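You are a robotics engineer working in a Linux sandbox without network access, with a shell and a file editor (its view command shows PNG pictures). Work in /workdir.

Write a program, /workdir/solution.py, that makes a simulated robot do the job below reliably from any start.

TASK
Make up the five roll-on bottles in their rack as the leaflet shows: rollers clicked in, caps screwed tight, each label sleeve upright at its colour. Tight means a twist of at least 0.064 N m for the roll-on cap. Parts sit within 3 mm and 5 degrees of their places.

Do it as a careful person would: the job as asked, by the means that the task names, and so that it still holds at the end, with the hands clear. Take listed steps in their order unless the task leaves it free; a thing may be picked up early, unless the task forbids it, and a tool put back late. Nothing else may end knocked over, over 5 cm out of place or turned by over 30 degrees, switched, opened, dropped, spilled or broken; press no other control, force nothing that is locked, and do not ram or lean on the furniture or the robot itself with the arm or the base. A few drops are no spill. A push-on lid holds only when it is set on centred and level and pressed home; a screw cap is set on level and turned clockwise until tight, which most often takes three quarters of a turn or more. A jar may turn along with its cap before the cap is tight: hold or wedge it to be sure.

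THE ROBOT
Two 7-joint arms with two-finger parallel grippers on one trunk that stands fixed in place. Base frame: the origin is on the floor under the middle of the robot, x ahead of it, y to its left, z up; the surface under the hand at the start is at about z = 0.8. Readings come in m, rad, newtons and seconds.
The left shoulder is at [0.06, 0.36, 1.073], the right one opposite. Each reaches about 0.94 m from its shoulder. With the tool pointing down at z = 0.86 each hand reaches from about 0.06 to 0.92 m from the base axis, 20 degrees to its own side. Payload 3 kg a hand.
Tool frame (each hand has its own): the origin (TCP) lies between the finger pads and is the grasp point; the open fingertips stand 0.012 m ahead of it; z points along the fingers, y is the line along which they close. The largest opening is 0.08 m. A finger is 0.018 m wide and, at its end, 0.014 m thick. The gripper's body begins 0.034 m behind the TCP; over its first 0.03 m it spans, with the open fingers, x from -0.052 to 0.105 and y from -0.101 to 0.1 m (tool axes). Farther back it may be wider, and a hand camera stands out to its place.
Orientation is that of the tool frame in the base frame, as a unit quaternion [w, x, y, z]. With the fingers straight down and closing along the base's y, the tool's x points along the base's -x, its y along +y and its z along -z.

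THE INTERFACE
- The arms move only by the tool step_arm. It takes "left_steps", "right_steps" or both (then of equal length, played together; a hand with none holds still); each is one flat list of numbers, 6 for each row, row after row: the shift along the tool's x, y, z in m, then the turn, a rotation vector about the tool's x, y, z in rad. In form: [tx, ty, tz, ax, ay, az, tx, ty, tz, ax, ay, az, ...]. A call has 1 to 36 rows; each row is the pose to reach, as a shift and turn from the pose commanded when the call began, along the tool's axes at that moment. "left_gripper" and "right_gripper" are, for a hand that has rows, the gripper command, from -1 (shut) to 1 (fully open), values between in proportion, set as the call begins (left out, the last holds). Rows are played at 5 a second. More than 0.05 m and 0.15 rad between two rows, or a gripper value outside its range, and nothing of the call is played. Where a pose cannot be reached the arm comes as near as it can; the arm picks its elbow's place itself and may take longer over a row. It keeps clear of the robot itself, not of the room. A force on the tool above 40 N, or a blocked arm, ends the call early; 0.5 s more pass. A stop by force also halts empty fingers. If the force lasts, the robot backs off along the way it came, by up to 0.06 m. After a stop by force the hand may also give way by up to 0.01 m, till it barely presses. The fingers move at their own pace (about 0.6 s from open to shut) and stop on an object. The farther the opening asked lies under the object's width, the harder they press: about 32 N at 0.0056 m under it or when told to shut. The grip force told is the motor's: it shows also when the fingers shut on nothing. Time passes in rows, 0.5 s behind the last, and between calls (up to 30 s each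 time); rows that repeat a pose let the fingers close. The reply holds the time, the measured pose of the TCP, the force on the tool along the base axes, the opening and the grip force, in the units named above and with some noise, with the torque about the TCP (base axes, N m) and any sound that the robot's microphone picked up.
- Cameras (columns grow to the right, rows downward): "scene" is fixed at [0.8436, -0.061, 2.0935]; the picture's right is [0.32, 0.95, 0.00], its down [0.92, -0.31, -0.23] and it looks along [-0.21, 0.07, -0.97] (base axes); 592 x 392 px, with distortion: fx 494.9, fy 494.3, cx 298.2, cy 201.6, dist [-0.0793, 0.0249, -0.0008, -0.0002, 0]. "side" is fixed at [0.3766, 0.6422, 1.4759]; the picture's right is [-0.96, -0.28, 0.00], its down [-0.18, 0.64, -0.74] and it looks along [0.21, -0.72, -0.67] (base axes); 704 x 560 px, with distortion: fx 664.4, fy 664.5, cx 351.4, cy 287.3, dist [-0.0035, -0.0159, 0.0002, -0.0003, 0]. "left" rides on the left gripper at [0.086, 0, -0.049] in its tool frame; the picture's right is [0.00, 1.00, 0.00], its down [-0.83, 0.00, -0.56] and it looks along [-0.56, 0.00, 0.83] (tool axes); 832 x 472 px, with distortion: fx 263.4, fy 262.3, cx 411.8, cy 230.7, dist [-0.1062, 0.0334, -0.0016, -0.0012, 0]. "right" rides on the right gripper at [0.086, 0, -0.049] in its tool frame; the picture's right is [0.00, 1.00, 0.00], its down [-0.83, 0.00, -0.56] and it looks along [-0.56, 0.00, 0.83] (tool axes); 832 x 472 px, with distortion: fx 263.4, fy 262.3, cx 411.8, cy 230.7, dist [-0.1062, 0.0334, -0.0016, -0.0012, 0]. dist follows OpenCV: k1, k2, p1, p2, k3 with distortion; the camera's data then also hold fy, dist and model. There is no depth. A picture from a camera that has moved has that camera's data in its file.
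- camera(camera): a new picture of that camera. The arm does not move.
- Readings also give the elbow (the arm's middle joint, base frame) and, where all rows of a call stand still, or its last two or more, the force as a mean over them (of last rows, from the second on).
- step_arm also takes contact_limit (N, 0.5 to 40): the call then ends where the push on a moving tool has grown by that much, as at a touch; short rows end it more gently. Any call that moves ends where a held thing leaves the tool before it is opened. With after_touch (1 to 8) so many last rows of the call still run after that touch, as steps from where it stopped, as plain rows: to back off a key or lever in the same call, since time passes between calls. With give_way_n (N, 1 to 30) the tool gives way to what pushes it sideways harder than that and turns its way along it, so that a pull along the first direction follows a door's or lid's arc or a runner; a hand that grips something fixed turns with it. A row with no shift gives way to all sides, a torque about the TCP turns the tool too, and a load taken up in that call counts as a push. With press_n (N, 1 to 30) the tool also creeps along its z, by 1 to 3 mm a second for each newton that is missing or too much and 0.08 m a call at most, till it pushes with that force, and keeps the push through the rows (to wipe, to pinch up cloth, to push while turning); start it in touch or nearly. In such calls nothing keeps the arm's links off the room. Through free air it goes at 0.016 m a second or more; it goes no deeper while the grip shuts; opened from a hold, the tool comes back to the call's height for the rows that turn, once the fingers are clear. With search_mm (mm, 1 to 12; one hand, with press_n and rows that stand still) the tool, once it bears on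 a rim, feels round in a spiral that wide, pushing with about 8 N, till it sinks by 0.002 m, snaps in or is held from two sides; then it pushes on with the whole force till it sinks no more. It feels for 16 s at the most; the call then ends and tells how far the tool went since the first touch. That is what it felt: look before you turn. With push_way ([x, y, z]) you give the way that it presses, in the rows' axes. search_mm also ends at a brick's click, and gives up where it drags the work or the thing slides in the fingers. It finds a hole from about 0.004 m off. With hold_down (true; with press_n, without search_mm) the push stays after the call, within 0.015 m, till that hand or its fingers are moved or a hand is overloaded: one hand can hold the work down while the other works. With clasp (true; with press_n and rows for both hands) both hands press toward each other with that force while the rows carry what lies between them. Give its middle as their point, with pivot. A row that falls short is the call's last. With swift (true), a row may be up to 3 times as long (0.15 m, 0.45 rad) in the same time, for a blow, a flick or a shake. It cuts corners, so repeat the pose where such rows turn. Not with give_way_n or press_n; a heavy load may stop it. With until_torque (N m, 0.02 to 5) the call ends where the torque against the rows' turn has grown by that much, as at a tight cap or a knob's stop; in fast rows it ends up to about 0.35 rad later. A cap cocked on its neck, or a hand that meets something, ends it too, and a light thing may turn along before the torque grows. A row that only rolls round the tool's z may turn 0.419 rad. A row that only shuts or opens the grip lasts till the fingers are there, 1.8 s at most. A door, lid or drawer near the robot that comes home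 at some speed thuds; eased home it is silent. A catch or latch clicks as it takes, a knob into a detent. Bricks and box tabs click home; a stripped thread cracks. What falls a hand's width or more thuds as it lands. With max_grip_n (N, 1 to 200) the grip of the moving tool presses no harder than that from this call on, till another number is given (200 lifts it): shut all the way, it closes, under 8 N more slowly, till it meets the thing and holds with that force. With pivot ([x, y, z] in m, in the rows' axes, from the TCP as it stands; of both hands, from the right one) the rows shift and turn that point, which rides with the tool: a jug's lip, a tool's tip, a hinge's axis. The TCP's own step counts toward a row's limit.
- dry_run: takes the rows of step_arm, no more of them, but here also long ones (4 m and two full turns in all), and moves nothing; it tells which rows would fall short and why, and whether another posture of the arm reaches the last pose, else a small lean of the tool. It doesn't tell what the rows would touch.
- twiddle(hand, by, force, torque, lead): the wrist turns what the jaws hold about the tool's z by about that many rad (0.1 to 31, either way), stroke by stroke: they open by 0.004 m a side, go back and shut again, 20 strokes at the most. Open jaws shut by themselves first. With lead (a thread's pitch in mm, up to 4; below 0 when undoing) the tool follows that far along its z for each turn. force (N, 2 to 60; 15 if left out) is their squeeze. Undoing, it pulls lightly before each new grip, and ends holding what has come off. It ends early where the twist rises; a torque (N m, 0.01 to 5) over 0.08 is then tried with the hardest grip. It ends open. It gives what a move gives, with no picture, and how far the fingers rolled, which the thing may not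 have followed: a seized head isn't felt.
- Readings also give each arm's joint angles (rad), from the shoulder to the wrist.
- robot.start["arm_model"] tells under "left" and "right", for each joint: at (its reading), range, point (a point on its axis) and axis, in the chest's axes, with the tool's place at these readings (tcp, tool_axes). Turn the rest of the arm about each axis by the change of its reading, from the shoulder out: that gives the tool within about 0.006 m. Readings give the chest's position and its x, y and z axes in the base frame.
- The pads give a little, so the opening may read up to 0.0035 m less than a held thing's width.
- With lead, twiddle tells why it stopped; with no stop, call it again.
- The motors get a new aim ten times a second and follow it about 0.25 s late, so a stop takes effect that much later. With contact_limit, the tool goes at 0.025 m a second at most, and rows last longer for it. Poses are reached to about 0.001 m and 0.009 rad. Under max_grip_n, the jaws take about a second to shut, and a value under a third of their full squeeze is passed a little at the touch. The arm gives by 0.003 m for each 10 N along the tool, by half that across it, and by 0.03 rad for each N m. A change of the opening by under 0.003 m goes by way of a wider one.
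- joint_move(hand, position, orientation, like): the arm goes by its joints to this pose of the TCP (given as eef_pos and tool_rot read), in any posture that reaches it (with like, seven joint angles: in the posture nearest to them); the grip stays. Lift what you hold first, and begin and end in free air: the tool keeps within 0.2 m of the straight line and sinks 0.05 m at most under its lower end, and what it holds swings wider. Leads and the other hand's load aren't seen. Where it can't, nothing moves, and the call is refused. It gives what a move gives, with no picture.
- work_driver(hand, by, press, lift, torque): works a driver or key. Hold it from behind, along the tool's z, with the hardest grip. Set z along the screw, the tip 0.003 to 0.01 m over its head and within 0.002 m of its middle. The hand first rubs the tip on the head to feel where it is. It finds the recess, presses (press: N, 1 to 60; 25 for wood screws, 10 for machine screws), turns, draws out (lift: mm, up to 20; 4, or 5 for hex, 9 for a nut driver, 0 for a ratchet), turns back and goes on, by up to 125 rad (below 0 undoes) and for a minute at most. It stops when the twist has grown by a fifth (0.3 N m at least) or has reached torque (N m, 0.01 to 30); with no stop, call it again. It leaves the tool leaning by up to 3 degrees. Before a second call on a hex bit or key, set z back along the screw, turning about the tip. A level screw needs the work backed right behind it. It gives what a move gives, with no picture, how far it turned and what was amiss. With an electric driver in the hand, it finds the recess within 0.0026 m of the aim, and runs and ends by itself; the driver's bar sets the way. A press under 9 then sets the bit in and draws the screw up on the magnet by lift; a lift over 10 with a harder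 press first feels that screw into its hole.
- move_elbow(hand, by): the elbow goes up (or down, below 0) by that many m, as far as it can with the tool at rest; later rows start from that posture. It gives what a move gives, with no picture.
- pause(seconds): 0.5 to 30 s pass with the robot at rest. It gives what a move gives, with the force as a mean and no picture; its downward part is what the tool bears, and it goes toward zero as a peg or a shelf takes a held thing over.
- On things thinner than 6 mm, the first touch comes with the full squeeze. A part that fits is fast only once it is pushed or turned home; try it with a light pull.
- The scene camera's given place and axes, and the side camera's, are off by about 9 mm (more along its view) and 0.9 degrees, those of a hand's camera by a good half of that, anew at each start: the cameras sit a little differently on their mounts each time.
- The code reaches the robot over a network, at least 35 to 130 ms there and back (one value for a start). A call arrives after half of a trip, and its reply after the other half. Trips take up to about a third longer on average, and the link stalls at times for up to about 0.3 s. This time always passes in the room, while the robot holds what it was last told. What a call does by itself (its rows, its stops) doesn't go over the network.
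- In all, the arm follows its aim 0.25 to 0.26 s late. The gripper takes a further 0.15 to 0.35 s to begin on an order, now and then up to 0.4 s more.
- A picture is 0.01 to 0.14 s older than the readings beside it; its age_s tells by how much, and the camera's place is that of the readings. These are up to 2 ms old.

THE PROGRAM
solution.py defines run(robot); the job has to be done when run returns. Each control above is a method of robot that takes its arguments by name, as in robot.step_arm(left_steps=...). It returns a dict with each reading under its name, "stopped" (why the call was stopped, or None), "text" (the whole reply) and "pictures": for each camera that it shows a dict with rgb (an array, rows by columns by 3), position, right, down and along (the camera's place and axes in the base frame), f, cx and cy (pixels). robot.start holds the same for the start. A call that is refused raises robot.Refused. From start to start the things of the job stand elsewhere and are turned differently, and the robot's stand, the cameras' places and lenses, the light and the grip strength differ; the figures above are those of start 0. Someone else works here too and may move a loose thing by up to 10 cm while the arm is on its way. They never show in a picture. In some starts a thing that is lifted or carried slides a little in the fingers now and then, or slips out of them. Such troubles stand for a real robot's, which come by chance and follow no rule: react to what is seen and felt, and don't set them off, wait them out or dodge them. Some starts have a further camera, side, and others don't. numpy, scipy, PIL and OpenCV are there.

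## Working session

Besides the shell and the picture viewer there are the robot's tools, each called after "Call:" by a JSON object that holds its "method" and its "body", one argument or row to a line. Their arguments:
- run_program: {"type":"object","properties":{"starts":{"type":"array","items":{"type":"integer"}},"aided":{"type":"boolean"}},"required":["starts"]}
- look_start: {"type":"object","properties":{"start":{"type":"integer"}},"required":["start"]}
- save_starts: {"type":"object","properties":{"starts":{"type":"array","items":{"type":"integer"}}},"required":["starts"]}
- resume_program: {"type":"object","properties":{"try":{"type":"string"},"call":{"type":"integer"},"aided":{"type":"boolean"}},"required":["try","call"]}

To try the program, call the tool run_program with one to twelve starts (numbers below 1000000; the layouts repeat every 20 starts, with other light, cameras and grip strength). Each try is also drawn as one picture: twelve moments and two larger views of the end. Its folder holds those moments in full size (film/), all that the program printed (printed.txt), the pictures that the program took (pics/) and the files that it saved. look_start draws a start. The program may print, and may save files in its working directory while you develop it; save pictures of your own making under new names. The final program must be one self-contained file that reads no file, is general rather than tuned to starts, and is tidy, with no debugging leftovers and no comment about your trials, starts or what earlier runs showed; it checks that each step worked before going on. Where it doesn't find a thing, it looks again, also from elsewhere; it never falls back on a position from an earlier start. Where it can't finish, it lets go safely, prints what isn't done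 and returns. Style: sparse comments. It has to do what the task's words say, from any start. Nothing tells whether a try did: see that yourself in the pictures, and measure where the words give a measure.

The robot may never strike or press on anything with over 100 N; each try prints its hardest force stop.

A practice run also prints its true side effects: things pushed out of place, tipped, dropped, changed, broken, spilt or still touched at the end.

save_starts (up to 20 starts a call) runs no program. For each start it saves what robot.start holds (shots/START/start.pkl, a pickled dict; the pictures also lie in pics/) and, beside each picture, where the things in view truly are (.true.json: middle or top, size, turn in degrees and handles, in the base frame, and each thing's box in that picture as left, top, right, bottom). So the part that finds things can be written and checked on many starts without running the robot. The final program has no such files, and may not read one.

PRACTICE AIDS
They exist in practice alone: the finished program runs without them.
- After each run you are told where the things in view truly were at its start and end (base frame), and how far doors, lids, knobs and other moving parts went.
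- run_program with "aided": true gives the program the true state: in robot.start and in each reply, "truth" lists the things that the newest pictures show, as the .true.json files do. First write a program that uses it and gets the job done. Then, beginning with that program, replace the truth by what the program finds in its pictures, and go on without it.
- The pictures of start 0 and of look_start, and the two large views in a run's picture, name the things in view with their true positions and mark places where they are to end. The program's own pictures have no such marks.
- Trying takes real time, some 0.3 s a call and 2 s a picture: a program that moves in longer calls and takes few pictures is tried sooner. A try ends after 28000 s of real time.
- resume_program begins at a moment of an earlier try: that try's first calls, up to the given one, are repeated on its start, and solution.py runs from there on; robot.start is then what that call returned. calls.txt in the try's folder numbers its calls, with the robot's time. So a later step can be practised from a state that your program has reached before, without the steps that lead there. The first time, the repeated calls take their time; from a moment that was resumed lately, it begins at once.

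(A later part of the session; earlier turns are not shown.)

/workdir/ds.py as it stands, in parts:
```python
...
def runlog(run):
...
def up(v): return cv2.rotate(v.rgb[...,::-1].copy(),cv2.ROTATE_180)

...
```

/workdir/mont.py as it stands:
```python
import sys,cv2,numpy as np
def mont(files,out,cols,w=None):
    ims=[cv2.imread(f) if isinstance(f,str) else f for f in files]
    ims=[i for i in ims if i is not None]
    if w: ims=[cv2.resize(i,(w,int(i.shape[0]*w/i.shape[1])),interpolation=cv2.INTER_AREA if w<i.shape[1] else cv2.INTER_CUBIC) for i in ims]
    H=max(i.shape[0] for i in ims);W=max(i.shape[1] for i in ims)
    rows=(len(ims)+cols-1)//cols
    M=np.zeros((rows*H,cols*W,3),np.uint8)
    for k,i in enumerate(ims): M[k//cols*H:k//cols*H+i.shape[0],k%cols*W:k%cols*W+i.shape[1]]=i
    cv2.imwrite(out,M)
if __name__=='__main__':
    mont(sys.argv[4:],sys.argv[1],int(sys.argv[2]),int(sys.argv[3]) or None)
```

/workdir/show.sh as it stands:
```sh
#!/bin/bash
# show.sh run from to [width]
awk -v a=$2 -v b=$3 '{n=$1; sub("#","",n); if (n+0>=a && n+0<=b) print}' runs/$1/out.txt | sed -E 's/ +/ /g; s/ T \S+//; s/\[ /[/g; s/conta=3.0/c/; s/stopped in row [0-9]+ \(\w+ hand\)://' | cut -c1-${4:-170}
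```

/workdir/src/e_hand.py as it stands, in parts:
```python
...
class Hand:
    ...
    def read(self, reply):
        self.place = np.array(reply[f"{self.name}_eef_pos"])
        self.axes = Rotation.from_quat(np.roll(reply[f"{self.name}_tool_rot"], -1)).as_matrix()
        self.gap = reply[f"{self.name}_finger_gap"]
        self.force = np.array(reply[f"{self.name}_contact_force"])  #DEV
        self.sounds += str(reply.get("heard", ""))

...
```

View /workdir/runs/021_start64/film.png

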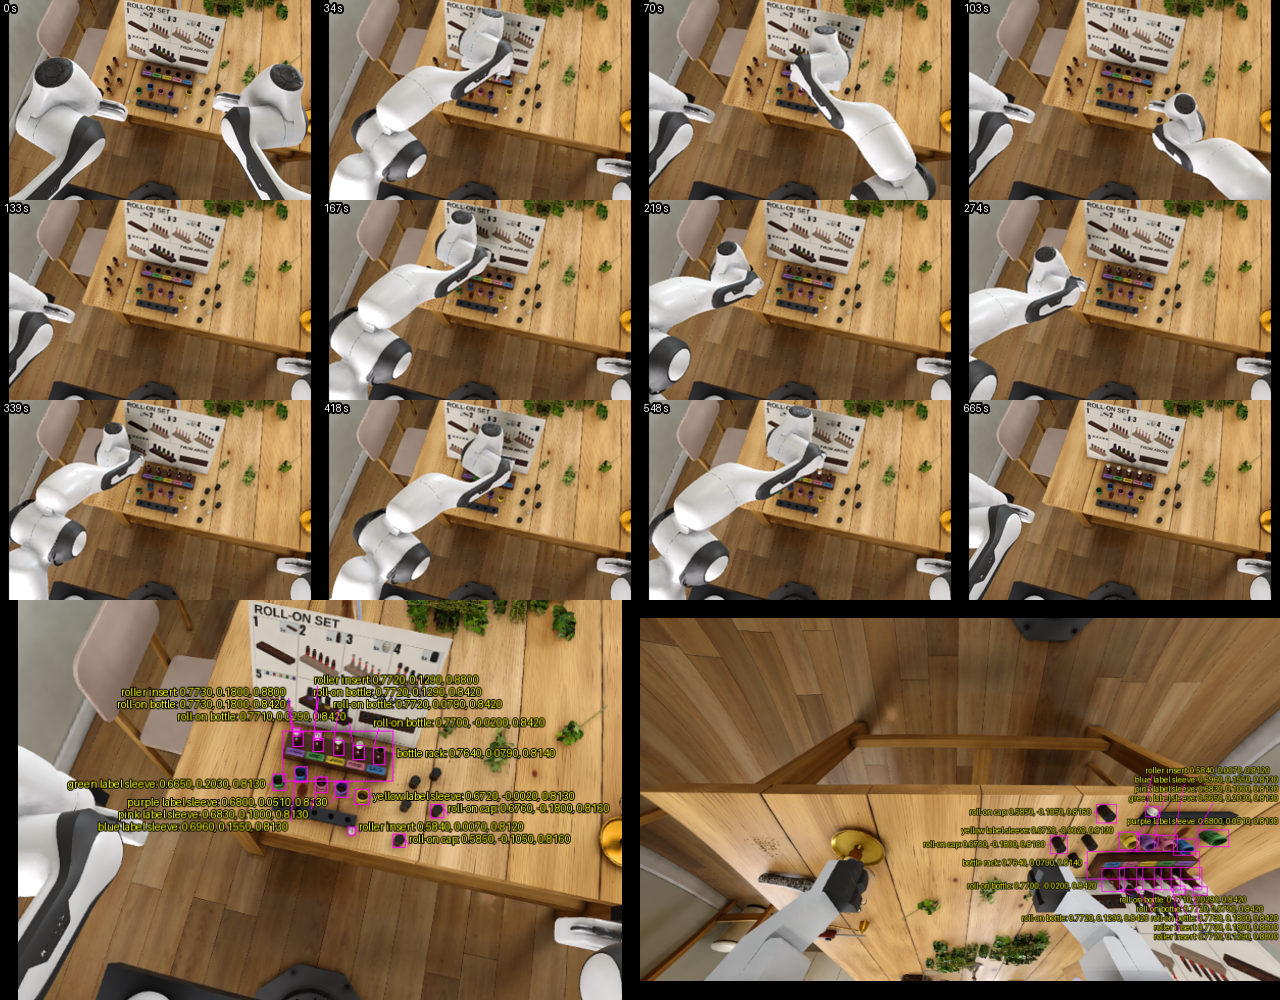

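```bash
cd /workdir && ./show.sh 021_start64 280 330 190
```

```text
 280 t465 l [770.7 29.5 922.8] -0.00 -0.00 F [0.5 0.6 0.2] g49.5 ttle[0 0 -81] y-60 t0
#281 p62 rack [-0.32 0.13 0. ] 0.02
#281 p62 seated roller 3 0.8
#281 p62 RELAY left roller [584.31 7.22 800.3 ] [592.94 -41.33 800.3 ]
 282 t472 l [617.9 11.8 929.7] -2.24 0.17 F [0.8 -0.2 -0.7] g22.5
 283 t474 l [584.8 7. 929.6] -2.72 0.20 F [-0.3 -0.2 -0.4] g22.5 sert[-1 0 -118] y27 t0
#284 p63 sight roller [583.85 6.92 800.3 ] [-0.46 -0.3 0. ] 1.01
 285 t476 l [583.9 7.2 844.6] -2.72 0.20 F [0.5 -0.5 0.1] g22.5 sert[0 0 -33] y27 t0
 286 t478 l [584.1 6.6 821.3] -2.73 0.20 F [-0.1 0.2 0.8] g22.5 c sert[0 0 -9] y27 t0
#287 p64 sight roller [584.24 6.37 800.3 ] [0.39 -0.55 0. ] 0.19
#287 p64 SETBACK the roller is not between the fingers
 288 t479 l [584. 6.6 821.2] -2.73 0.20 F [1. 0.1 -0.4] g26.7 sert[0 0 -9] y27 t0
 289 t484 l [626. 226.1 954.4] -0.72 0.07 F [0. 0.8 0.2] g79.6
 290 t486 l [650.3 350.7 971.9] 0.40 0.00 F [0.2 0.5 0.5] g79.6
 292 t488 l [649.4 209.7 968.8] 0.40 0.00 F [-0.4 0. -0.3] g79.6 eeve[16 -7 -156] y-80 t0
 294 t491 l [650.7 69.7 970.1] 0.40 0.00 F [0.5 0.1 1.1] g79.6
 296 t493 l [734.2 119.2 969.4] 0.00 -0.15 F [-0.7 0.4 -0.3] g79.6
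 298 t496 l [419.9 420.5 1073.7] 0.00 -0.00 F [1.3 0. 0.1] g79.6
 299 t499 r [650.4 -349.1 969. ] -0.40 -0.01 F [-0.2 0.1 0.3] g79.9
 301 t502 r [648.5 -210.7 970.1] -0.40 0.00 F [-0.1 0.2 -0.6] g79.9
 303 t504 r [650.6 -69.4 970.7] -0.40 0.00 F [0.1 0. -0.5] g79.9
 305 t506 r [703.3 20.6 967.8] -0.00 -0.15 F [0.4 -0.2 -0.2] g79.9
#306 p72 rack [0.37 0.12 0. ] 0.04
#306 p72 found green [664.74 203.27 800.3 ] [0. 0. 1.] 0.7 1.08
#306 p72 found cap [735.4 -117.15 800.3 ] [0. 0. 1.] 0.7 1.07
#306 p72 found cap [766.84 -163.47 800.3 ] [0. 0. 1.] 0.7 1.06
#306 p72 found cap [675.69 -179.28 800.3 ] [0. 0. 1.] 0.7 1.04
#306 p72 found cap [671.68 -105.08 800.3 ] [0. 0. 1.] 0.7 1.04
#306 p72 found blue [696.53 155.09 800.3 ] [0. 0. 1.] 0.7 1.0
#306 p72 found yellow [671.97 -1.44 800.3 ] [0. 0. 1.] 0.7 0.99
#306 p72 found pink [683.23 100.31 800.3 ] [0. 0. 1.] 0.7 0.98
#306 p72 found cap [584.75 -103.96 800.3 ] [0. 0. 1.] 0.7 0.9
#306 p72 found purple [679.95 50.97 800.3 ] [0. 0. 1.] 0.7 0.9
#306 p72 found roller [584.25 7.2 800.3 ] [0. 0. 1.] 0.85 1.2
#306 p72 INSTALL right roller 4 [584.25 7.2 800.3 ] [-0.2 0. -0.98]
 307 t513 r [584.3 7.2 929.7] 0.31 0.21 F [-0.7 0.4 0.3] g22.7 sert[0 0 -118] y27 t0
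#308 p73 sight roller [583.92 7. 800.3 ] [-0.33 -0.2 0. ] 1.06
 309 t515 r [583.5 6.9 843.6] 0.31 0.20 F [0. -0.4 0.3] g22.7 sert[0 0 -32] y27 t0
 310 t517 r [585.2 7.7 823.3] 0.31 0.19 F [0.5 -0.6 0.1] g22.7 c  CONTACT sert[-1 -1 -11] y27 t0
#311 p74 sight roller [585.68 7.48 800.3 ] [1.76 0.47 0. ] 0.92
#311 p74 SETBACK something is in the way at the roller
 312 t518 r [584.4 7.4 823.4] 0.31 0.19 F [-0.4 0.8 0.4] g26.4 sert[0 0 -11] y27 t0
 313 t522 r [531.7 -350.3 960.9] 0.30 0.00 F [-1.1 -1.1 -0.8] g79.5
 315 t524 r [529. -210.3 960.9] 0.30 -0.01 F [0.4 -0.4 -0.2] g79.5
 317 t526 r [530.1 -69.3 959.6] 0.30 0.00 F [0.3 -1. 0.3] g79.5
 319 t528 r [704.3 21.5 969.3] -0.01 -0.15 F [0.6 0.6 1. ] g79.5
 321 t532 r [420.5 -420.6 1071.1] 0.00 0.00 F [0.3 1.1 0.9] g79.5
 322 t534 l [529.3 349.1 959.9] -0.30 -0.00 F [-0.4 -0.2 -0.9] g79.6
 324 t536 l [530.2 209.9 960.7] -0.30 -0.00 F [-0.5 0.4 -0.4] g79.6
 326 t538 l [530.3 70.7 959.6] -0.30 0.01 F [0.4 0.1 0.1] g79.6
 328 t541 l [734.7 120.2 967.8] 0.00 -0.15 F [0.1 -0.4 0.6] g79.6
#329 p82 rack [-0.12 0.17 0. ] -0.01
#329 p82 found cap [675.77 -179.38 800.3 ] [0. 0. 1.] 0.7 1.06
#329 p82 found cap [671.83 -105.11 800.3 ] [0. 0. 1.] 0.7 1.04
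#329 p82 found cap [584.68 -104.01 800.3 ] [0. 0. 1.] 0.7 1.04
#329 p82 found cap [735.54 -117.15 800.3 ] [0. 0. 1.] 0.7 1.03
#329 p82 found cap [767.17 -163.64 800.3 ] [0. 0. 1.] 0.7 1.03
#329 p82 found roller [584.02 7.15 800.3 ] [0. 0. 1.] 0.7 0.99
#329 p82 found yellow [671.82 -1.34 800.3 ] [0. 0. 1.] 0.7 0.96
#329 p82 found green [664.5 203.52 800.3 ] [0. 0. 1.] 0.7 0.96
#329 p82 found blue [696.34 155.2 800.3 ] [0. 0. 1.] 0.7 0.96
#329 p82 found purple [679.78 51.08 800.3 ] [0. 0. 1.] 0.7 0.91
#329 p82 found pink [683.11 100.51 800.3 ] [0. 0. 1.] 0.7 0.93
#329 p82 SETBACK a roller is out of reach
 330 t548 l [734.6 120. 968.2] 0.00 -0.15 F [0.8 0. -0.3] g79.6
```

```bash
cd /workdir && ./show.sh 021_start39 102 109 190; echo; ./show.sh 021_start39 148 155 190; echo; ./show.sh 021_start39 279 285 190; echo; ./show.sh 021_start45 198 204 190; cat ds.py; cat dev.py
```

```text
 102 t181 l [735.2 100.4 923. ] 0.00 0.01 F [0.1 0.2 0.3] g50.0 ttle[0 -1 -81] y-167 t0
#103 p27 rack [0.01 -0.19 0. ] 0.02
#103 p27 seated bottle 2 0.8
#103 p27 RELAY left roller [753.62 255.72 800.2 ] [713.29 282.24 800.2 ]
 104 t186 l [752.8 255.9 939.3] -0.74 0.54 F [0.3 -0.6 -0.5] g22.8
#105 p28 sight roller [753.5 255.92 800.2 ] [-0.12 0.19 0. ] 1.07
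 106 t188 l [754.1 255.4 844.3] -0.73 0.55 F [0. 0. -0.3] g22.8
 107 t190 l [754.7 255.9 836.3] -0.73 0.55 F [-0.5 0.1 0.4] g22.8 c  CONTACT
#108 p29 sight roller [754.22 255.1 800.2 ] [0.72 -0.82 0. ] 0.99
#108 p29 SETBACK something is in the way at the roller
 109 t191 l [754.7 255.9 836.3] -0.73 0.55 F [0.2 0.1 0.3] g26.7 MOVED roll-on bottle[0.735, 0.148, 0.842] y-41 t0 MOVED roll-on bottle[0.734, 0.198, 0.842] y136 t0

 148 t255 l [735.5 47.7 922.7] -0.00 -0.00 F [-0.6 0.9 -0.2] g50.0 ttle[-1 0 -81] y-169 t0
#149 p41 rack [-0.47 -0.06 0. ] -0.01
#149 p41 seated bottle 3 0.71
#149 p41 RELAY left roller [753.62 255.83 800.2 ] [713.29 282.24 800.2 ]
 150 t259 l [754.6 255.4 939.6] -0.63 0.55 F [-0.5 1. 0.6] g22.7
#151 p42 sight roller [753.79 255.92 800.2 ] [0.17 0.09 0. ] 1.14
 152 t261 l [753.2 256.5 844. ] -0.63 0.55 F [0.5 0.7 0. ] g22.7
 153 t262 l [754.1 255.8 834.8] -0.63 0.55 F [1. -0.3 0.7] g22.8 c  CONTACT
#154 p43 sight roller [755.89 253.79 800.2 ] [2.1 -2.13 0. ] 0.89
#154 p43 SETBACK something is in the way at the roller
 155 t264 l [753.3 255.3 835. ] -0.63 0.55 F [0.6 -0.2 -0.1] g26.9 MOVED bottle rack[0.726, 0.095, 0.814] y-90 t0 MOVED roll-on bottle[0.734, 0.045, 0.842] y-169 t0

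 279 t452 l [511.1 26.1 921. ] -0.00 -0.00 F [0. 0.9 0.3] g22.3 sert[0 0 -109] y91 t0
#280 p71 sight roller [510.74 25.83 800.2 ] [-0.34 -0.14 0. ] 1.18
 281 t453 l [510.7 24.4 844.9] 0.00 0.00 F [0.3 0. -0.7] g22.3 MOVED roller insert[0.521, -0.036, 0.812] y91 t0
 282 t454 l [511.1 26.4 845.1] -0.00 0.00 F [0.2 -0.2 0.5] g22.3
 283 t456 l [510.6 26.3 820.9] -0.00 0.00 F [-0.6 0.3 -0.7] g22.3 c
#284 p72 sight roller [508.21 25.08 800.2 ] [-2.53 -0.75 0. ] 0.0
#284 p72 SETBACK the roller is not between the fingers
 285 t458 l [510.6 26.3 820.9] -0.00 0.00 F [-0.6 0.4 -0.6] g26.6

 198 t345 r [572.4 -256. 922.4] -0.00 -0.00 F [-0.2 -0.1 -1.2] g22.3
#199 p44 sight roller [573.09 -256.06 800.3 ] [-0.38 0.07 0. ] 1.17
 200 t347 r [573.4 -257.3 845. ] 0.00 0.00 F [0.2 -0.6 0.6] g22.3
 201 t348 r [573.7 -256. 844.8] 0.00 0.00 F [-0.5 -0.4 0.1] g22.3
 202 t350 r [572.8 -255.9 819.9] -0.00 -0.01 F [0.5 0.2 0.2] g22.3 c
#203 p45 sight roller [572.79 -256.55 800.3 ] [-0.3 -0.49 0. ] 0.0
#203 p45 SETBACK the roller is not between the fingers
 204 t352 r [572.8 -255.9 820. ] -0.00 -0.01 F [-0.5 0.1 -0.8] g26.3
import glob,pickle,time
exec(''.join(open(f).read() for f in sorted(glob.glob('src/[a-g]_*.py'))))
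from mont import mont
np.set_printoptions(suppress=True,precision=2,linewidth=170)
cals=pickle.load(open('tmp/cals.pkl','rb'))
def kind_of(n): return 'bottle' if n.endswith('bottle') else 'roller' if 'insert' in n else 'cap' if 'cap' in n else n.split()[0] if 'sleeve' in n else None
def load(s):
    f=f'runs/013_start{s}/log.pkl';L=pickle.load(open(f,'rb'));V={}
    for h in ('left','right'):
        off,m,top,yaw=cals[f,h]; V[h]=[View(l[1],off,m,.08) for l in L if l[0]==h]
    T={tuple(t['centre']):kind_of(t['name']) for l in L for t in l[3] if kind_of(t['name'])}
    return V,Rack(top,yaw),[(k,at(c,.8)) for c,k in T.items()]
STARTS=(101,103,106,108,112,115,116,118)
def start0(run):
    L=pickle.load(open(glob.glob(f'runs/{run}*/log.pkl')[0],'rb'))
    try: off,m=pickle.load(open('tmp/cal_s0.pkl','rb'))
    except FileNotFoundError:
        S=[l for l in pickle.load(open(glob.glob('runs/005*/log.pkl')[0],'rb')) if l[0]=='left'];m=np.zeros(6)
        off=np.mean([l[2][0]+l[2][1]@CAMERA_PLACE-l[1]['position'] for l in S],0)
        print(calibrate([View(l[1],off,m,.08) for l in S],Rack(np.array([.71,.001,.828]),np.radians(-95))));pickle.dump((off,m),open('tmp/cal_s0.pkl','wb'))
    return [(View(l[1],off,m,.08),l[2]) for l in L]
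def overlay(v,p,size=360,text='',half=None):
    pts=v.project(p.contour(v.eye)[0]);c=v.project(p.middle);h=half or max(abs(pts-c).max()*1.2,10);z=size/2/h
    A=np.array([[-z,0,size/2+c[0]*z],[0,-z,size/2+c[1]*z]])
    im=cv2.warpAffine(v.rgb[...,::-1],A,(size,size),flags=cv2.INTER_CUBIC);im=(255*(im/255)**.7).astype(np.uint8)
    for q in pts@A[:,:2].T+A[:,2]: cv2.circle(im,tuple((q*16).astype(int)),22,(0,255,0),-1,cv2.LINE_AA,4)
    cv2.putText(im,text,(3,15),0,.5,(255,255,0),1);return im
class _D:
    quiet=False
    def log(s,*a):
        if not s.quiet: print(*[round(float(x), 2) if isinstance(x, (float, np.floating)) else x for x in a])
DEV=_D()
def runlog(run):
    d=glob.glob(f'runs/{run}')[0];f=open(d+'/log.pkl','rb');P=[];S=[]
    files=[x for x in sorted(glob.glob(d+'/pics/*.png'),key=lambda x:int(x.split('/')[-1].split('_')[0])) if '/000_' not in x]
    while True:
        try: r=pickle.load(f)
        except EOFError: break
        if r[0]=='pic':
            _,n,h,pic,off,m,gap,pl,ax,load=r
            if len(P)>=len(files): continue
            v=View({**pic,'rgb':cv2.imread(files[len(P)])[...,::-1]},off,m,gap);v.n=n;v.hand=h;v.place=pl;v.axes=ax;v.load=load and Part(**load)
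            v.held=load and Part(v.load.kind,pl+ax@v.load.foot,ax@v.load.axis);P.append(v)
        else: S.append(r[1:])
    for v in P: v.mount=[u for u in P if u.hand==v.hand][-1].mount
    return P,S
def bench_of(s):
    b=Bench.__new__(Bench);b.rack=Rack(**s['rack']);b.leaflet=Leaflet(**s['leaflet']);b.loose=[Part(**p) for p in s['loose']]
    for k in('table','colours','placed','finished','clutter','ground'): setattr(b,k,s.get(k,s.get('done')))
    b.bumps=[];return b
def up(v): return cv2.rotate(v.rgb[...,::-1].copy(),cv2.ROTATE_180)

def events(run,word):
    import re
    for l in open(glob.glob(f'runs/{run}')[0]+'/out.txt'):
        w=l.split()
        if l[0]=='#' and w[2]==word: yield int(w[0][1:]),int(w[1][1:]),w[3:],[np.array(a.split(),float) for a in re.findall(r'\[([-\d. e]+)\]',l)]
def state_at(S,n): return bench_of([s for k,s in S if k<n][-1])
class FakeRobot:
    start=pickle.load(open(glob.glob('shots/*/start.pkl')[0],'rb'))
def job_of(b):
    j=Job(FakeRobot());j.bench=b;return j


class Dev:
    def begin(s, robot):
        import time
        np.set_printoptions(suppress=True, precision=2, linewidth=200)
        s.f = open('out.txt', 'w'); s.n = 0; s.p = 0; s.g = open('log.pkl', 'wb'); s.truth = robot.start.get('truth') or []; s.cpu = time.process_time
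    def log(s, *a):
        print(f'#{s.n} p{s.p-1}', *[round(float(x), 2) if isinstance(x, (float, np.floating)) else x for x in a], file=s.f, flush=True)
    def dump(s, *a):
        import pickle
        pickle.dump(a, s.g); s.g.flush()
    def picture(s, hand, pic):
        s.n += 1; s.p += 1
        s.dump('pic', s.n, hand.name, {**pic, 'rgb': None}, np.mean(hand.offsets, 0), hand.mount.copy(), hand.gap, hand.place, hand.axes, hand.load and vars(hand.load))
    def checkpoint(s, job):
        b = job.bench
        s.dump('state', s.n, dict(rack=vars(b.rack), table=b.table, colours=b.colours, leaflet=vars(b.leaflet), placed=b.placed, finished=b.finished, loose=[vars(p) for p in b.loose], clutter=b.clutter, ground=b.ground,
               mounts=[h.mount for h in job.hands], offsets=[np.mean(h.offsets, 0) for h in job.hands], active=job.hands.index(job.active)))
    def call(s, hand, d, o):
        s.n += 1; P = hand.pose; T = d.get('truth') or []
        near = lambda t: np.hypot(*(np.array(t['centre']) - P.place)[:2]) < .02 and 'rack' not in t['name']
        tr = ['%s%s y%d t%d' % (t['name'][-4:], np.round((t['centre'] - P.place) * 1e3).astype(int), t['yaw'], t['tilt']) for t in T if near(t)]
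        tr += ['MOVED %s%s y%d t%d' % (t['name'], t['centre'], t['yaw'], t['tilt']) for t in T if not near(t) and not any(u['name'] == t['name'] and np.linalg.norm(np.subtract(u['centre'], t['centre'])) < .0025 for u in s.truth)]
        s.truth = s.truth + [t for t in T if t not in s.truth and not near(t)] + [t for t in T if near(t) and hand.load is None and t not in s.truth]
        ex = [l[:230].replace("the force on the tool changed by as much as was asked; the commanded pose now lies on the row's line, as far along as the tool got", 'CONTACT') for l in d['text'].split('\n') if not l.startswith(('time', 'left_', 'right_', 'chest', 'left joints', 'right joints'))]
        print(f'   {s.n} t{d["time"]:.0f}', hand.name[0], np.round(P.place * 1e3, 1), '%.2f %.2f' % (P.yaw, P.lean), 'F', hand.force, 'T', d[hand.name + '_torque'][2], 'g%.1f' % (hand.gap * 1e3),
              *[f'{k[:5]}={v}' for k, v in o.items() if not k.startswith(hand.name)], *ex, *tr, file=s.f, flush=True)


DEV = Dev()


def restore(robot, state):
    job = Job(robot); b = job.bench = Bench.__new__(Bench)
    b.rack = Rack(**state['rack']); b.leaflet = Leaflet(**state['leaflet']); b.loose = [Part(**p) for p in state['loose']]; b.bumps = []
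    for k in ('table', 'colours', 'clutter', 'ground'): setattr(b, k, state[k])
    b.placed = state.get('placed', state.get('done')); b.finished = state.get('finished', {(s, h) for h in range(5) for s in b.placed[h]})
    for h, m, o in zip(job.hands, state['mounts'], state['offsets']): h.mount = m; h.offsets = [o] * 20
    job.active = job.hands[state['active']]
    return job
```

```bash
cd /workdir && cat mont.py | head -20; cat > tmp/a.py <<'E'
exec(open('ds.py').read())
ims=[]
for run,ps in (('021_start64',(63,64,73,74)),('021_start45',(44,45)),('021_start39',(28,29))):
    P,S=runlog(run)
    for p in ps: ims.append(up(P[p]))
cv2.imwrite('tmp/m.png',np.vstack([np.hstack(ims[i:i+2]) for i in range(0,8,2)]))
E
python - < tmp/a.py
```

```text
import sys,cv2,numpy as np
def mont(files,out,cols,w=None):
    ims=[cv2.imread(f) if isinstance(f,str) else f for f in files]
    ims=[i for i in ims if i is not None]
    if w: ims=[cv2.resize(i,(w,int(i.shape[0]*w/i.shape[1])),interpolation=cv2.INTER_AREA if w<i.shape[1] else cv2.INTER_CUBIC) for i in ims]
    H=max(i.shape[0] for i in ims);W=max(i.shape[1] for i in ims)
    rows=(len(ims)+cols-1)//cols
    M=np.zeros((rows*H,cols*W,3),np.uint8)
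    for k,i in enumerate(ims): M[k//cols*H:k//cols*H+i.shape[0],k%cols*W:k%cols*W+i.shape[1]]=i
    cv2.imwrite(out,M)
if __name__=='__main__':
    mont(sys.argv[4:],sys.argv[1],int(sys.argv[2]),int(sys.argv[3]) or None)
```

View /workdir/tmp/m.png

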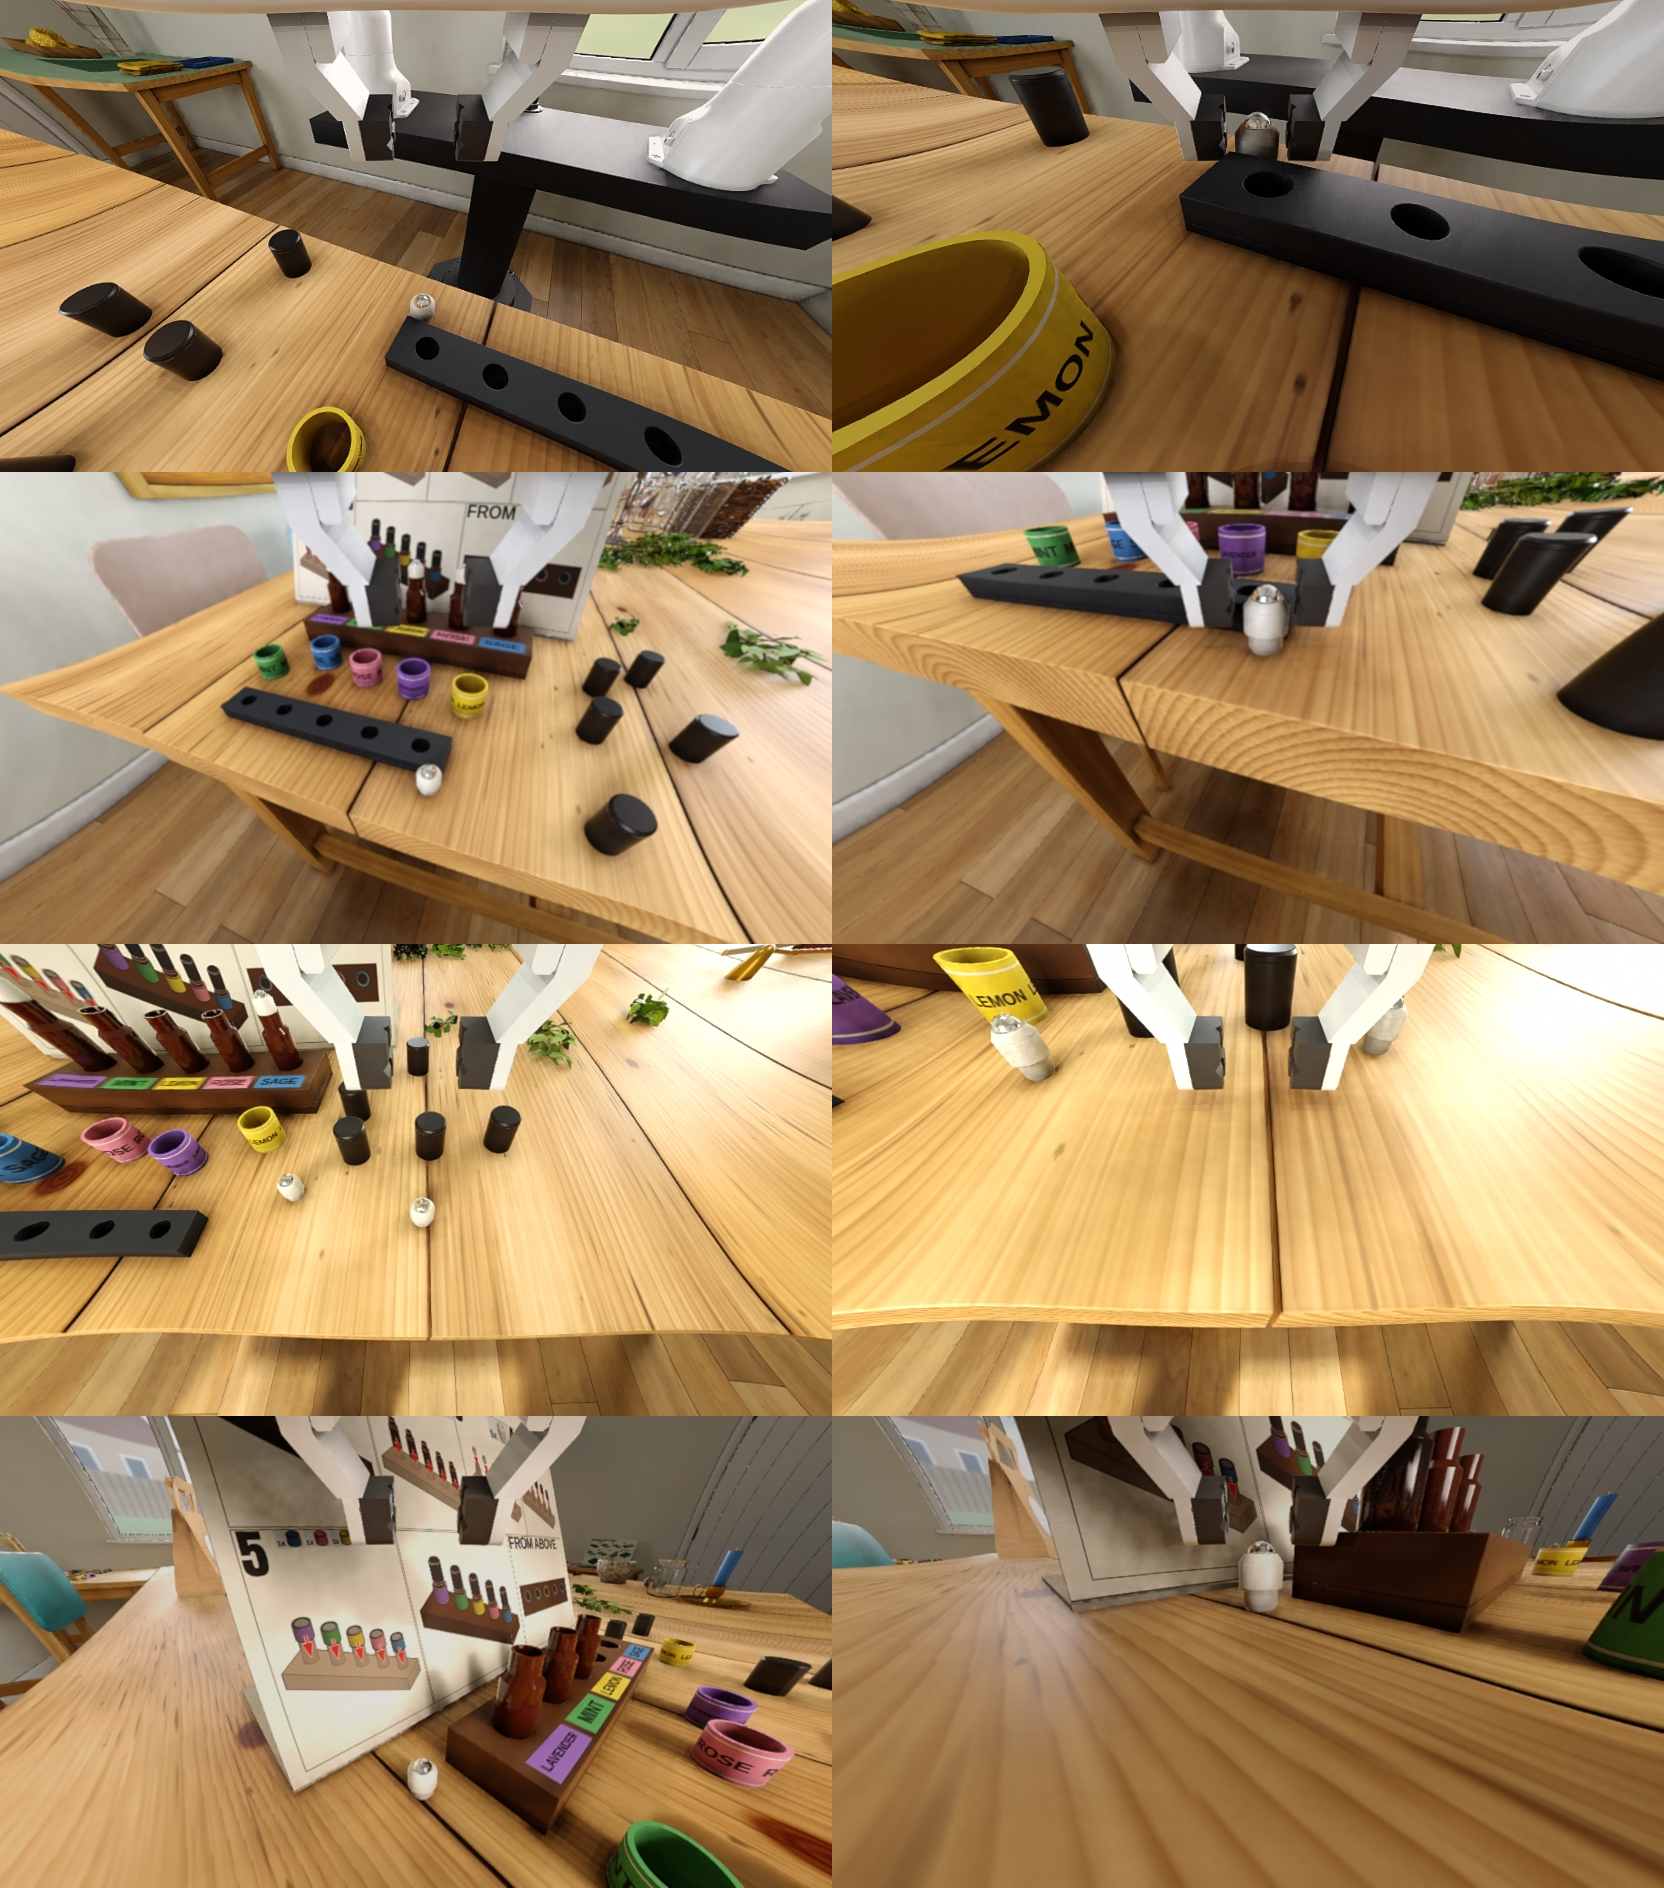

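```bash
cd /workdir && ./show.sh 021_start50 190 270 190 | grep -v found
```

```text
 190 t318 r [757.8 -42.1 879.7] 0.73 0.35 F [-0.5 0.2 0.1] g22.7 c ttle[-2 -2 -15] y-84 t1
 191 t319 r [758.4 -43.2 878.8] 0.74 0.36 F [0.8 -0.3 0.1] g22.7 ttle[-1 -2 -15] y-83 t0
 192 t320 r [758.7 -42.8 879.7] 0.73 0.35 F [-0.5 1.3 0.2] g22.7 ttle[-2 -1 -15] y-84 t1
 193 t321 r [758.4 -42.8 876.5] 0.73 0.35 F [0. 0.3 -0.3] g22.7 c  CONTACT ttle[-1 -1 -14] y-84 t1
#194 p44 held bottle 0.15 0.88 22.7
#194 p44 short 19.9
 195 t322 r [758.4 -42.9 881.1] 0.73 0.35 F [-0.3 0.3 -0.1] g22.7 ttle[-1 -2 -14] y-84 t1
 196 t325 r [601.1 -59.7 979.5] 1.30 -0.00 F [-0.2 -0.1 -0.1] g22.7 ttle[-2 -7 -14] y-49 t21
 197 t329 l [598.7 109.1 1007.6] -1.51 -0.00 F [-0.5 -0.4 0.2] g80.0 MOVED roll-on bottle[0.6, -0.067, 0.966] y-49 t21
 198 t330 r [601.4 -59.9 979.5] 1.30 -0.00 F [-0.1 -0.2 0.3] g22.7 ttle[-1 -7 -14] y-49 t21
#200 p46 INSPECT [16.38 0. 45.22] [-0.34 0. -0.94] [17.49 -0.34 44.95] [-0.16 -0. -0.99] 0.74 0.92
 201 t335 l [418.7 421.2 1075.4] 0.01 0.00 F [-0.9 0. 0. ] g80.0
 202 t339 r [764.4 -50.1 964. ] -0.83 0.16 F [0.1 -0.4 -0.6] g22.7 ttle[-3 4 -14] y-172 t11
 203 t343 r [766.2 -49.1 893.3] -0.84 0.15 F [-0.3 -0.2 -0.5] g22.7 c ttle[-3 4 -14] y-173 t12
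#204 p47 rack [-0.17 -0.07 0. ] -0.07
#204 p47 held bottle 0.55 0.61 22.7
 205 t345 r [765.2 -50.8 877.9] -0.84 0.17 F [0.1 -1. -0.6] g22.7 c ttle[-3 4 -14] y-173 t11
 206 t346 r [764.4 -50.2 879.1] -0.84 0.15 F [-0.5 -0.6 0.3] g22.7 ttle[-3 4 -14] y-173 t12
 207 t347 r [765.2 -50.7 877.5] -0.84 0.16 F [0. -1.3 -1. ] g22.7 ttle[-3 4 -13] y-173 t11
 208 t348 r [764.5 -49.8 878.2] -0.84 0.16 F [-0.2 -0.5 -0.6] g22.7 ttle[-3 4 -14] y-173 t11
 209 t349 r [765.8 -50.2 878.1] -0.84 0.16 F [0.3 0. -0.6] g22.7 ttle[-4 4 -14] y-173 t11
 210 t350 r [765. -50.7 878.4] -0.84 0.16 F [-0.1 -0.4 -0.2] g22.7 ttle[-3 4 -14] y-173 t11
 211 t352 r [764.4 -49.7 861.8] -0.84 0.16 F [-0.3 0.6 -1.3] g22.7 c  CONTACT ttle[-3 4 -14] y-173 t12
#212 p48 held bottle -12.58 0.63 22.7
#212 p48 short -6.41
 213 t354 r [764.9 -50.4 861.7] -0.84 0.16 F [0.3 1.3 0.2] g30.9 ttle[-4 4 -14] y-173 t11
 214 t357 r [758.6 -43. 928.4] 0.00 -0.00 F [-0.3 0. 0.1] g50.2 ttle[2 -3 -80] y-173 t11
#215 p49 rack [-0.05 0. 0. ] -0.11
#215 p49 seated bottle 4 0.35
#215 p49 SETBACK the bottle does not look right
 216 t358 r [758.6 -43. 928.3] 0.00 -0.00 F [0.1 0.3 0.5] g54.1 ttle[2 -3 -80] y-173 t11
 217 t362 r [645.4 -351.3 968.4] -0.40 0.00 F [0.4 -0.1 -0.3] g80.1
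 218 t363 r [650.9 -349.6 970.8] -0.40 0.00 F [-0.6 0.1 0.7] g80.1
 220 t365 r [651.8 -209.6 970.1] -0.40 -0.00 F [-0.8 0.4 0. ] g80.1
 222 t367 r [651.7 -69.3 973.5] -0.40 -0.00 F [0.3 -0.4 -0.2] g80.1
 224 t369 r [709.8 5.4 966.9] 0.00 -0.15 F [-1.1 -0.4 -0.3] g80.1
 226 t373 r [418.1 -416.9 1073. ] -0.01 -0.00 F [0.1 -0.7 -0.7] g80.1
 227 t376 l [650.3 350.7 970.1] 0.40 0.00 F [0. -0.4 0.2] g80.0
 229 t378 l [648. 209.3 971.8] 0.40 -0.01 F [0.2 -0.1 0.1] g80.0
 231 t380 l [652.3 69.3 969. ] 0.40 0.00 F [0.1 -0.5 0.4] g80.0
 233 t382 l [726.2 98.4 968.9] -0.00 -0.15 F [0. 0.4 -0.5] g80.0
#234 p57 rack [0.22 0.04 0. ] 0.05
 235 t389 l [421.3 417.4 1071.8] 0.00 0.00 F [-0.5 -0.2 -0.8] g80.0
 236 t393 r [759.4 -41.5 922.9] -0.00 0.00 F [0.4 -0.1 -0.1] g49.9 ttle[2 -4 -75] y-173 t11
#237 p58 rack [-0.32 0.23 0. ] -0.03
 238 t394 r [757.1 -42.9 902.4] 0.01 -0.00 F [0.1 0.3 -0.7] g49.9 ttle[4 -3 -54] y-173 t11
 239 t396 r [757.1 -42.9 902.3] 0.01 -0.00 F [-0.1 -0.4 0.9] g0.0 ttle[4 -3 -54] y-173 t11
 240 t398 r [756.2 -41.7 894.9] 0.00 0.00 F [0.6 -0.1 -0.1] g0.0 conta=4  CONTACT ttle[4 -3 -49] y-172 t9
#240 p58 proud bottle 6.4
#240 p58 SETBACK the bottle does not go down
 241 t401 r [533.9 -349.2 961.5] 0.30 -0.00 F [0.9 0.7 0.5] g79.4 MOVED roll-on bottle[0.757, -0.042, 0.842] y-173 t0
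 243 t403 r [526.4 -211.5 961.1] 0.30 -0.00 F [-0.6 0.5 0.7] g79.4
 245 t405 r [528.7 -71.6 960. ] 0.30 0.00 F [0.6 0. 0.4] g79.4
 247 t408 r [709.7 10. 968.7] -0.00 -0.15 F [0.4 0.9 -0.4] g79.4
 249 t412 r [422.8 -422.1 1076.9] -0.00 -0.00 F [-0.9 -0.4 -0.9] g79.4
 250 t413 r [419.7 -419.1 1072.8] 0.00 0.00 F [-0.6 0.2 0.5] g79.4
 251 t415 l [529.2 350.4 960.5] -0.30 -0.00 F [-0.8 -0.1 1. ] g80.0
 253 t417 l [530.6 208.2 960.5] -0.30 -0.00 F [0.3 0.2 -0.1] g80.0
 255 t419 l [530.5 71.5 962.2] -0.30 -0.00 F [0.4 0.1 0. ] g80.0
 257 t422 l [726.7 99. 966.6] 0.00 -0.15 F [-0.5 -0.2 0.7] g80.0
#258 p66 rack [-0.3 0.27 0. ] 0.02
 259 t428 l [419.6 418.6 1075.1] -0.00 0.00 F [0.1 -0.5 -0.8] g80.0
 260 t432 r [758.7 -40.6 924.3] 0.00 0.00 F [-1.2 0.1 -0.4] g49.9 ttle[-2 -1 -82] y-173 t0
#261 p67 rack [0.03 -0.25 0. ] -0.05
 262 t434 r [757.9 -42.3 902.7] 0.00 0.00 F [-0.6 0. -1.2] g49.9 ttle[-1 0 -61] y-173 t0
 263 t436 r [758.1 -42.4 903. ] 0.00 -0.00 F [0.2 0.4 -0.7] g0.0 ttle[-1 0 -61] y-173 t0
 264 t438 r [756.6 -43. 888.3] 0.00 0.00 F [0.4 0.3 -0.4] g0.0 conta=4  CONTACT ttle[0 1 -46] y-173 t0
#264 p67 proud bottle -0.2
 265 t439 r [757.1 -42.5 923.6] 0.00 0.01 F [0.2 -0.1 0. ] g49.4 ttle[0 1 -82] y-173 t0
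#266 p68 rack [0.11 -0.25 0. ] 0.05
#266 p68 seated bottle 4 0.81
#266 p68 INSTALL right roller 4 [814.9 -226.64 800.5 ] [-0. 0. -1.]
 267 t442 r [814.6 -226.6 923.8] -0.01 0.00 F [-0.5 0.2 -0.1] g22.4
#268 p69 sight roller [814.91 -226.17 800.5 ] [0.01 0.47 0. ] 1.13
 269 t444 r [814. -226.7 845.2] 0.00 -0.01 F [0.4 -0.6 -0.1] g22.4
 270 t445 r [815.3 -226.9 844.4] -0.01 0.00 F [-0.4 0.1 -0.2] g22.4
```

```bash
cd /workdir && ./show.sh 021_start50 172 190 190 | grep -v found; for r in runs/0{16,20,21}_start*; do grep -A14 -E "INSTALL.*\[ ?-?0\.[1-9]" $r/out.txt | grep -E "INSTALL|load|short" | sed "s|^|${r#runs/} |" | sed -E 's/ +/ /g'; done | head -70
```

```text
 172 t292 r [641.3 256.1 933.2] 0.10 0.34 F [0.7 0.3 0.2] g30.6 ttle[-2 -1 -99] y-120 t0
#173 p40 sight bottle [639.76 255.26 800.5 ] [-0.2 0.15 0. ] 0.96
 174 t295 r [637.7 256.5 889.5] 0.11 0.36 F [0. -0.5 0.9] g30.6 ttle[1 -2 -55] y-120 t0
 175 t296 r [639.3 255.5 887.8] 0.10 0.35 F [0.2 0.3 -0.1] g30.6 ttle[0 -1 -54] y-120 t0
 176 t298 r [639.4 254. 848.6] 0.10 0.35 F [0.1 -0.6 0.7] g30.6 c ttle[0 1 -15] y-120 t0
#177 p41 sight bottle [644.02 255.57 800.5 ] [4.26 0.31 0. ] 0.9
 178 t300 r [641.6 256.4 848.6] 0.11 0.35 F [-0.2 -0.4 0.2] g30.6 ttle[-3 -1 -15] y-120 t0
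 179 t301 r [642.4 255.6 848.7] 0.11 0.35 F [0.3 -0.7 -0.1] g30.6 ttle[-3 -1 -15] y-120 t0
 180 t302 r [641.4 255.2 848.4] 0.10 0.35 F [-0.5 0.2 -0.4] g30.6 ttle[-2 0 -14] y-120 t0
 181 t302 r [641.7 255. 848.6] 0.11 0.35 F [-1.1 -0.6 0.2] g30.6 ttle[-3 0 -15] y-120 t0
 182 t304 r [641.8 254.9 848.6] 0.11 0.35 F [0. 0.3 0. ] g22.7 ttle[-2 0 -15] y-119 t0
#182 p41 load [16.38 0. 45.22] [-0.34 0. -0.94] 22.7
 183 t309 r [759.1 -42.3 970.9] 0.73 0.34 F [0.8 0.8 -0.3] g22.7 ttle[-2 -2 -15] y-84 t0
 184 t313 r [758.7 -42.6 893.5] 0.73 0.36 F [-0.3 0.2 -0.4] g22.7 c ttle[-2 -1 -14] y-84 t0
#185 p42 rack [0.14 -0.39 0. ] -0.01
#185 p42 held bottle 0.03 1.16 22.7
 186 t315 r [758.4 -42.9 878.8] 0.74 0.35 F [-0.4 0.8 -0.6] g22.7 c ttle[-1 -2 -15] y-83 t0
 187 t316 r [758.6 -43. 876.6] 0.74 0.35 F [-0.2 1.6 0.5] g22.7 c  CONTACT ttle[-2 -2 -15] y-83 t1
#188 p43 held bottle -0.06 0.99 22.7
#188 p43 short 20.0
 189 t317 r [758.5 -43. 880.8] 0.74 0.35 F [0.1 -0.1 0.2] g22.7 ttle[-1 -2 -15] y-83 t1
 190 t318 r [757.8 -42.1 879.7] 0.73 0.35 F [-0.5 0.2 0.1] g22.7 c ttle[-2 -2 -15] y-84 t1
016_start35 #580 p104 INSTALL left cap 3 [ 700.12 -145.54 800.1 ] [-0.2 0. -0.98]
016_start35 #600 p112 INSTALL left cap 3 [ 699.64 -145.62 800.1 ] [-0.2 0. -0.98]
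016_start35 #611 p114 load [ 4.59 0. 24.38] [-0.2 0. -0.98] 23.0
016_start52 #575 p111 INSTALL left cap 1 [ 637.27 -227.79 800.1 ] [-0.2 0. -0.98]
016_start52 #584 p113 load [ 5.07 -0. 24.28] [-0.2 0. -0.98] 23.0
016_start52 #656 p116 INSTALL left cap 2 [ 731.98 -135.75 800.1 ] [-0.34 0. -0.94]
016_start52 #664 p118 load [ 8.65 0. 22.82] [-0.34 0. -0.94] 23.0
020_start22 #126 p32 INSTALL right bottle 3 [606.98 228.06 800.3 ] [-0.2 0. -0.98]
020_start23 #151 p39 INSTALL right bottle 4 [598.45 258.66 800.2 ] [-0.2 0. -0.98]
020_start23 #160 p41 load [ 9.84 0. 46.98] [-0.2 0. -0.98] 22.9
020_start23 #283 p59 INSTALL left roller 3 [ 653.9 -211.25 800.2 ] [-0.2 0. -0.98]
020_start23 #290 p61 load [ 3.72 -0. 20.67] [-0.2 0. -0.98] 14.7
020_start23 #463 p75 INSTALL left cap 2 [ 707.07 -126.73 800.2 ] [-0.2 0. -0.98]
020_start23 #469 p77 load [ 4.86 0. 22.99] [-0.2 0. -0.98] 23.0
020_start23 #668 p102 INSTALL right sleeve 4 [654.39 247.21 800.2 ] [-0.34 0. -0.94]
020_start23 #677 p104 load [ 8.03 -0. 21.87] [-0.34 0. -0.94] 28.1
020_start27 #557 p72 INSTALL right cap 2 [ 789.72 -222.9 800.1 ] [-0.2 0. -0.98]
020_start27 #563 p74 load [ 4.71 0. 23.02] [-0.2 0. -0.98] 23.0
020_start27 #568 p75 short -0.4
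020_start28 #150 p36 INSTALL right bottle 4 [537.72 290.98 800.3 ] [-0.2 0. -0.98]
020_start28 #159 p38 load [ 9.31 0. 46.07] [-0.2 0. -0.98] 23.1
020_start29 #594 p86 INSTALL left cap 3 [751.07 -95.46 800.2 ] [-0.2 0. -0.98]
020_start29 #607 p88 load [ 5. -0. 23.37] [-0.2 0. -0.98] 23.0
020_start29 #727 p106 INSTALL right sleeve 4 [696.76 191.56 800.2 ] [-0.34 0. -0.94]
020_start29 #735 p108 load [ 8.04 -0. 21.44] [-0.34 0. -0.94] 27.9
020_start30 #142 p34 INSTALL right bottle 4 [639.45 255.19 800.3 ] [-0.34 0. -0.94]
020_start30 #153 p36 load [16.11 0. 44.37] [-0.34 0. -0.94] 23.0
020_start33 #506 p71 INSTALL left cap 2 [ 580.86 -243.28 800.3 ] [-0.2 0. -0.98]
020_start33 #517 p73 load [ 5.29 -0. 24.03] [-0.2 0. -0.98] 23.4
020_start34 #556 p71 INSTALL left cap 2 [ 735.91 -112.73 800.3 ] [-0.2 0. -0.98]
020_start34 #568 p73 load [ 4.8 -0. 23.11] [-0.2 0. -0.98] 22.8
020_start36 #390 p68 INSTALL left cap 2 [781.05 -98.55 800.3 ] [-0.34 0. -0.94]
020_start36 #399 p70 load [ 8.01 0. 21.77] [-0.34 0. -0.94] 22.7
020_start36 #447 p72 INSTALL left cap 3 [ 729.58 -139.44 800.3 ] [-0.34 0. -0.94]
020_start36 #456 p74 load [ 8.5 0. 22.02] [-0.34 0. -0.94] 22.7
021_start37 #155 p38 INSTALL right bottle 4 [589.53 241.37 800.2 ] [-0.2 0. -0.98]
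021_start37 #563 p81 INSTALL left cap 1 [ 665.32 -204.59 800.2 ] [-0.2 0. -0.98]
021_start37 #576 p83 load [ 4.85 0. 23.81] [-0.2 0. -0.98] 22.7
021_start37 #632 p85 INSTALL left cap 2 [ 615.61 -232.15 800.2 ] [-0.2 0. -0.98]
021_start37 #644 p87 load [ 5.07 -0. 23.26] [-0.2 0. -0.98] 23.0
021_start37 #760 p101 INSTALL left sleeve 2 [ 721.79 -123.4 800.2 ] [-0.2 0. -0.98]
021_start37 #773 p103 load [ 4.15 0. 23.14] [-0.2 0. -0.98] 27.9
021_start38 #165 p39 INSTALL right bottle 3 [669.81 182.95 800.1 ] [-0.2 0. -0.98]
021_start38 #177 p41 load [ 9.12 0. 46.51] [-0.2 0. -0.98] 22.9
021_start38 #451 p72 INSTALL left cap 0 [ 652.38 -238.27 800.1 ] [-0.34 0. -0.94]
021_start38 #461 p74 load [ 8.2 0. 22.34] [-0.34 0. -0.94] 22.6
021_start38 #729 p102 INSTALL right sleeve 3 [702.56 7.3 800.1 ] [-0.2 0. -0.98]
021_start38 #736 p104 load [ 4.79 -0. 22.9 ] [-0.2 0. -0.98] 27.6
021_start38 #749 p106 INSTALL left sleeve 2 [ 703.24 -141.2 800.1 ] [-0.2 0. -0.98]
021_start38 #761 p108 load [ 5.29 -0. 23.41] [-0.2 0. -0.98] 28.4
021_start45 #127 p31 INSTALL right bottle 3 [704.02 187.41 800.3 ] [-0.34 0. -0.94]
021_start45 #136 p33 load [16.24 -0. 45.38] [-0.34 0. -0.94] 22.8
021_start45 #509 p81 INSTALL left cap 0 [ 632.66 -202.79 800.3 ] [-0.2 0. -0.98]
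021_start45 #518 p83 load [ 5.04 0. 24.18] [-0.2 0. -0.98] 22.7
021_start49 #543 p77 INSTALL left cap 3 [750.79 -95.5 800.1 ] [-0.2 0. -0.98]
021_start49 #552 p79 load [ 3.94 -0. 23.69] [-0.2 0. -0.98] 23.2
021_start49 #696 p97 INSTALL right sleeve 4 [697.13 191.53 800.1 ] [-0.34 0. -0.94]
021_start49 #708 p99 load [ 8.88 -0. 23.37] [-0.34 0. -0.94] 28.6
021_start50 #169 p39 INSTALL right bottle 4 [639.96 255.11 800.5 ] [-0.34 0. -0.94]
021_start50 #182 p41 load [16.38 0. 45.22] [-0.34 0. -0.94] 22.7
021_start50 #564 p100 INSTALL left cap 1 [ 684.17 -153.79 800.5 ] [-0.2 0. -0.98]
021_start50 #575 p102 load [ 4.82 0. 23.31] [-0.2 0. -0.98] 22.9
021_start50 #628 p104 INSTALL left cap 2 [ 683.06 -210.16 800.5 ] [-0.34 0. -0.94]
021_start50 #635 p106 load [ 8.15 0. 22.89] [-0.34 0. -0.94] 22.5
021_start64 #306 p72 INSTALL right roller 4 [584.25 7.2 800.3 ] [-0.2 0. -0.98]
```

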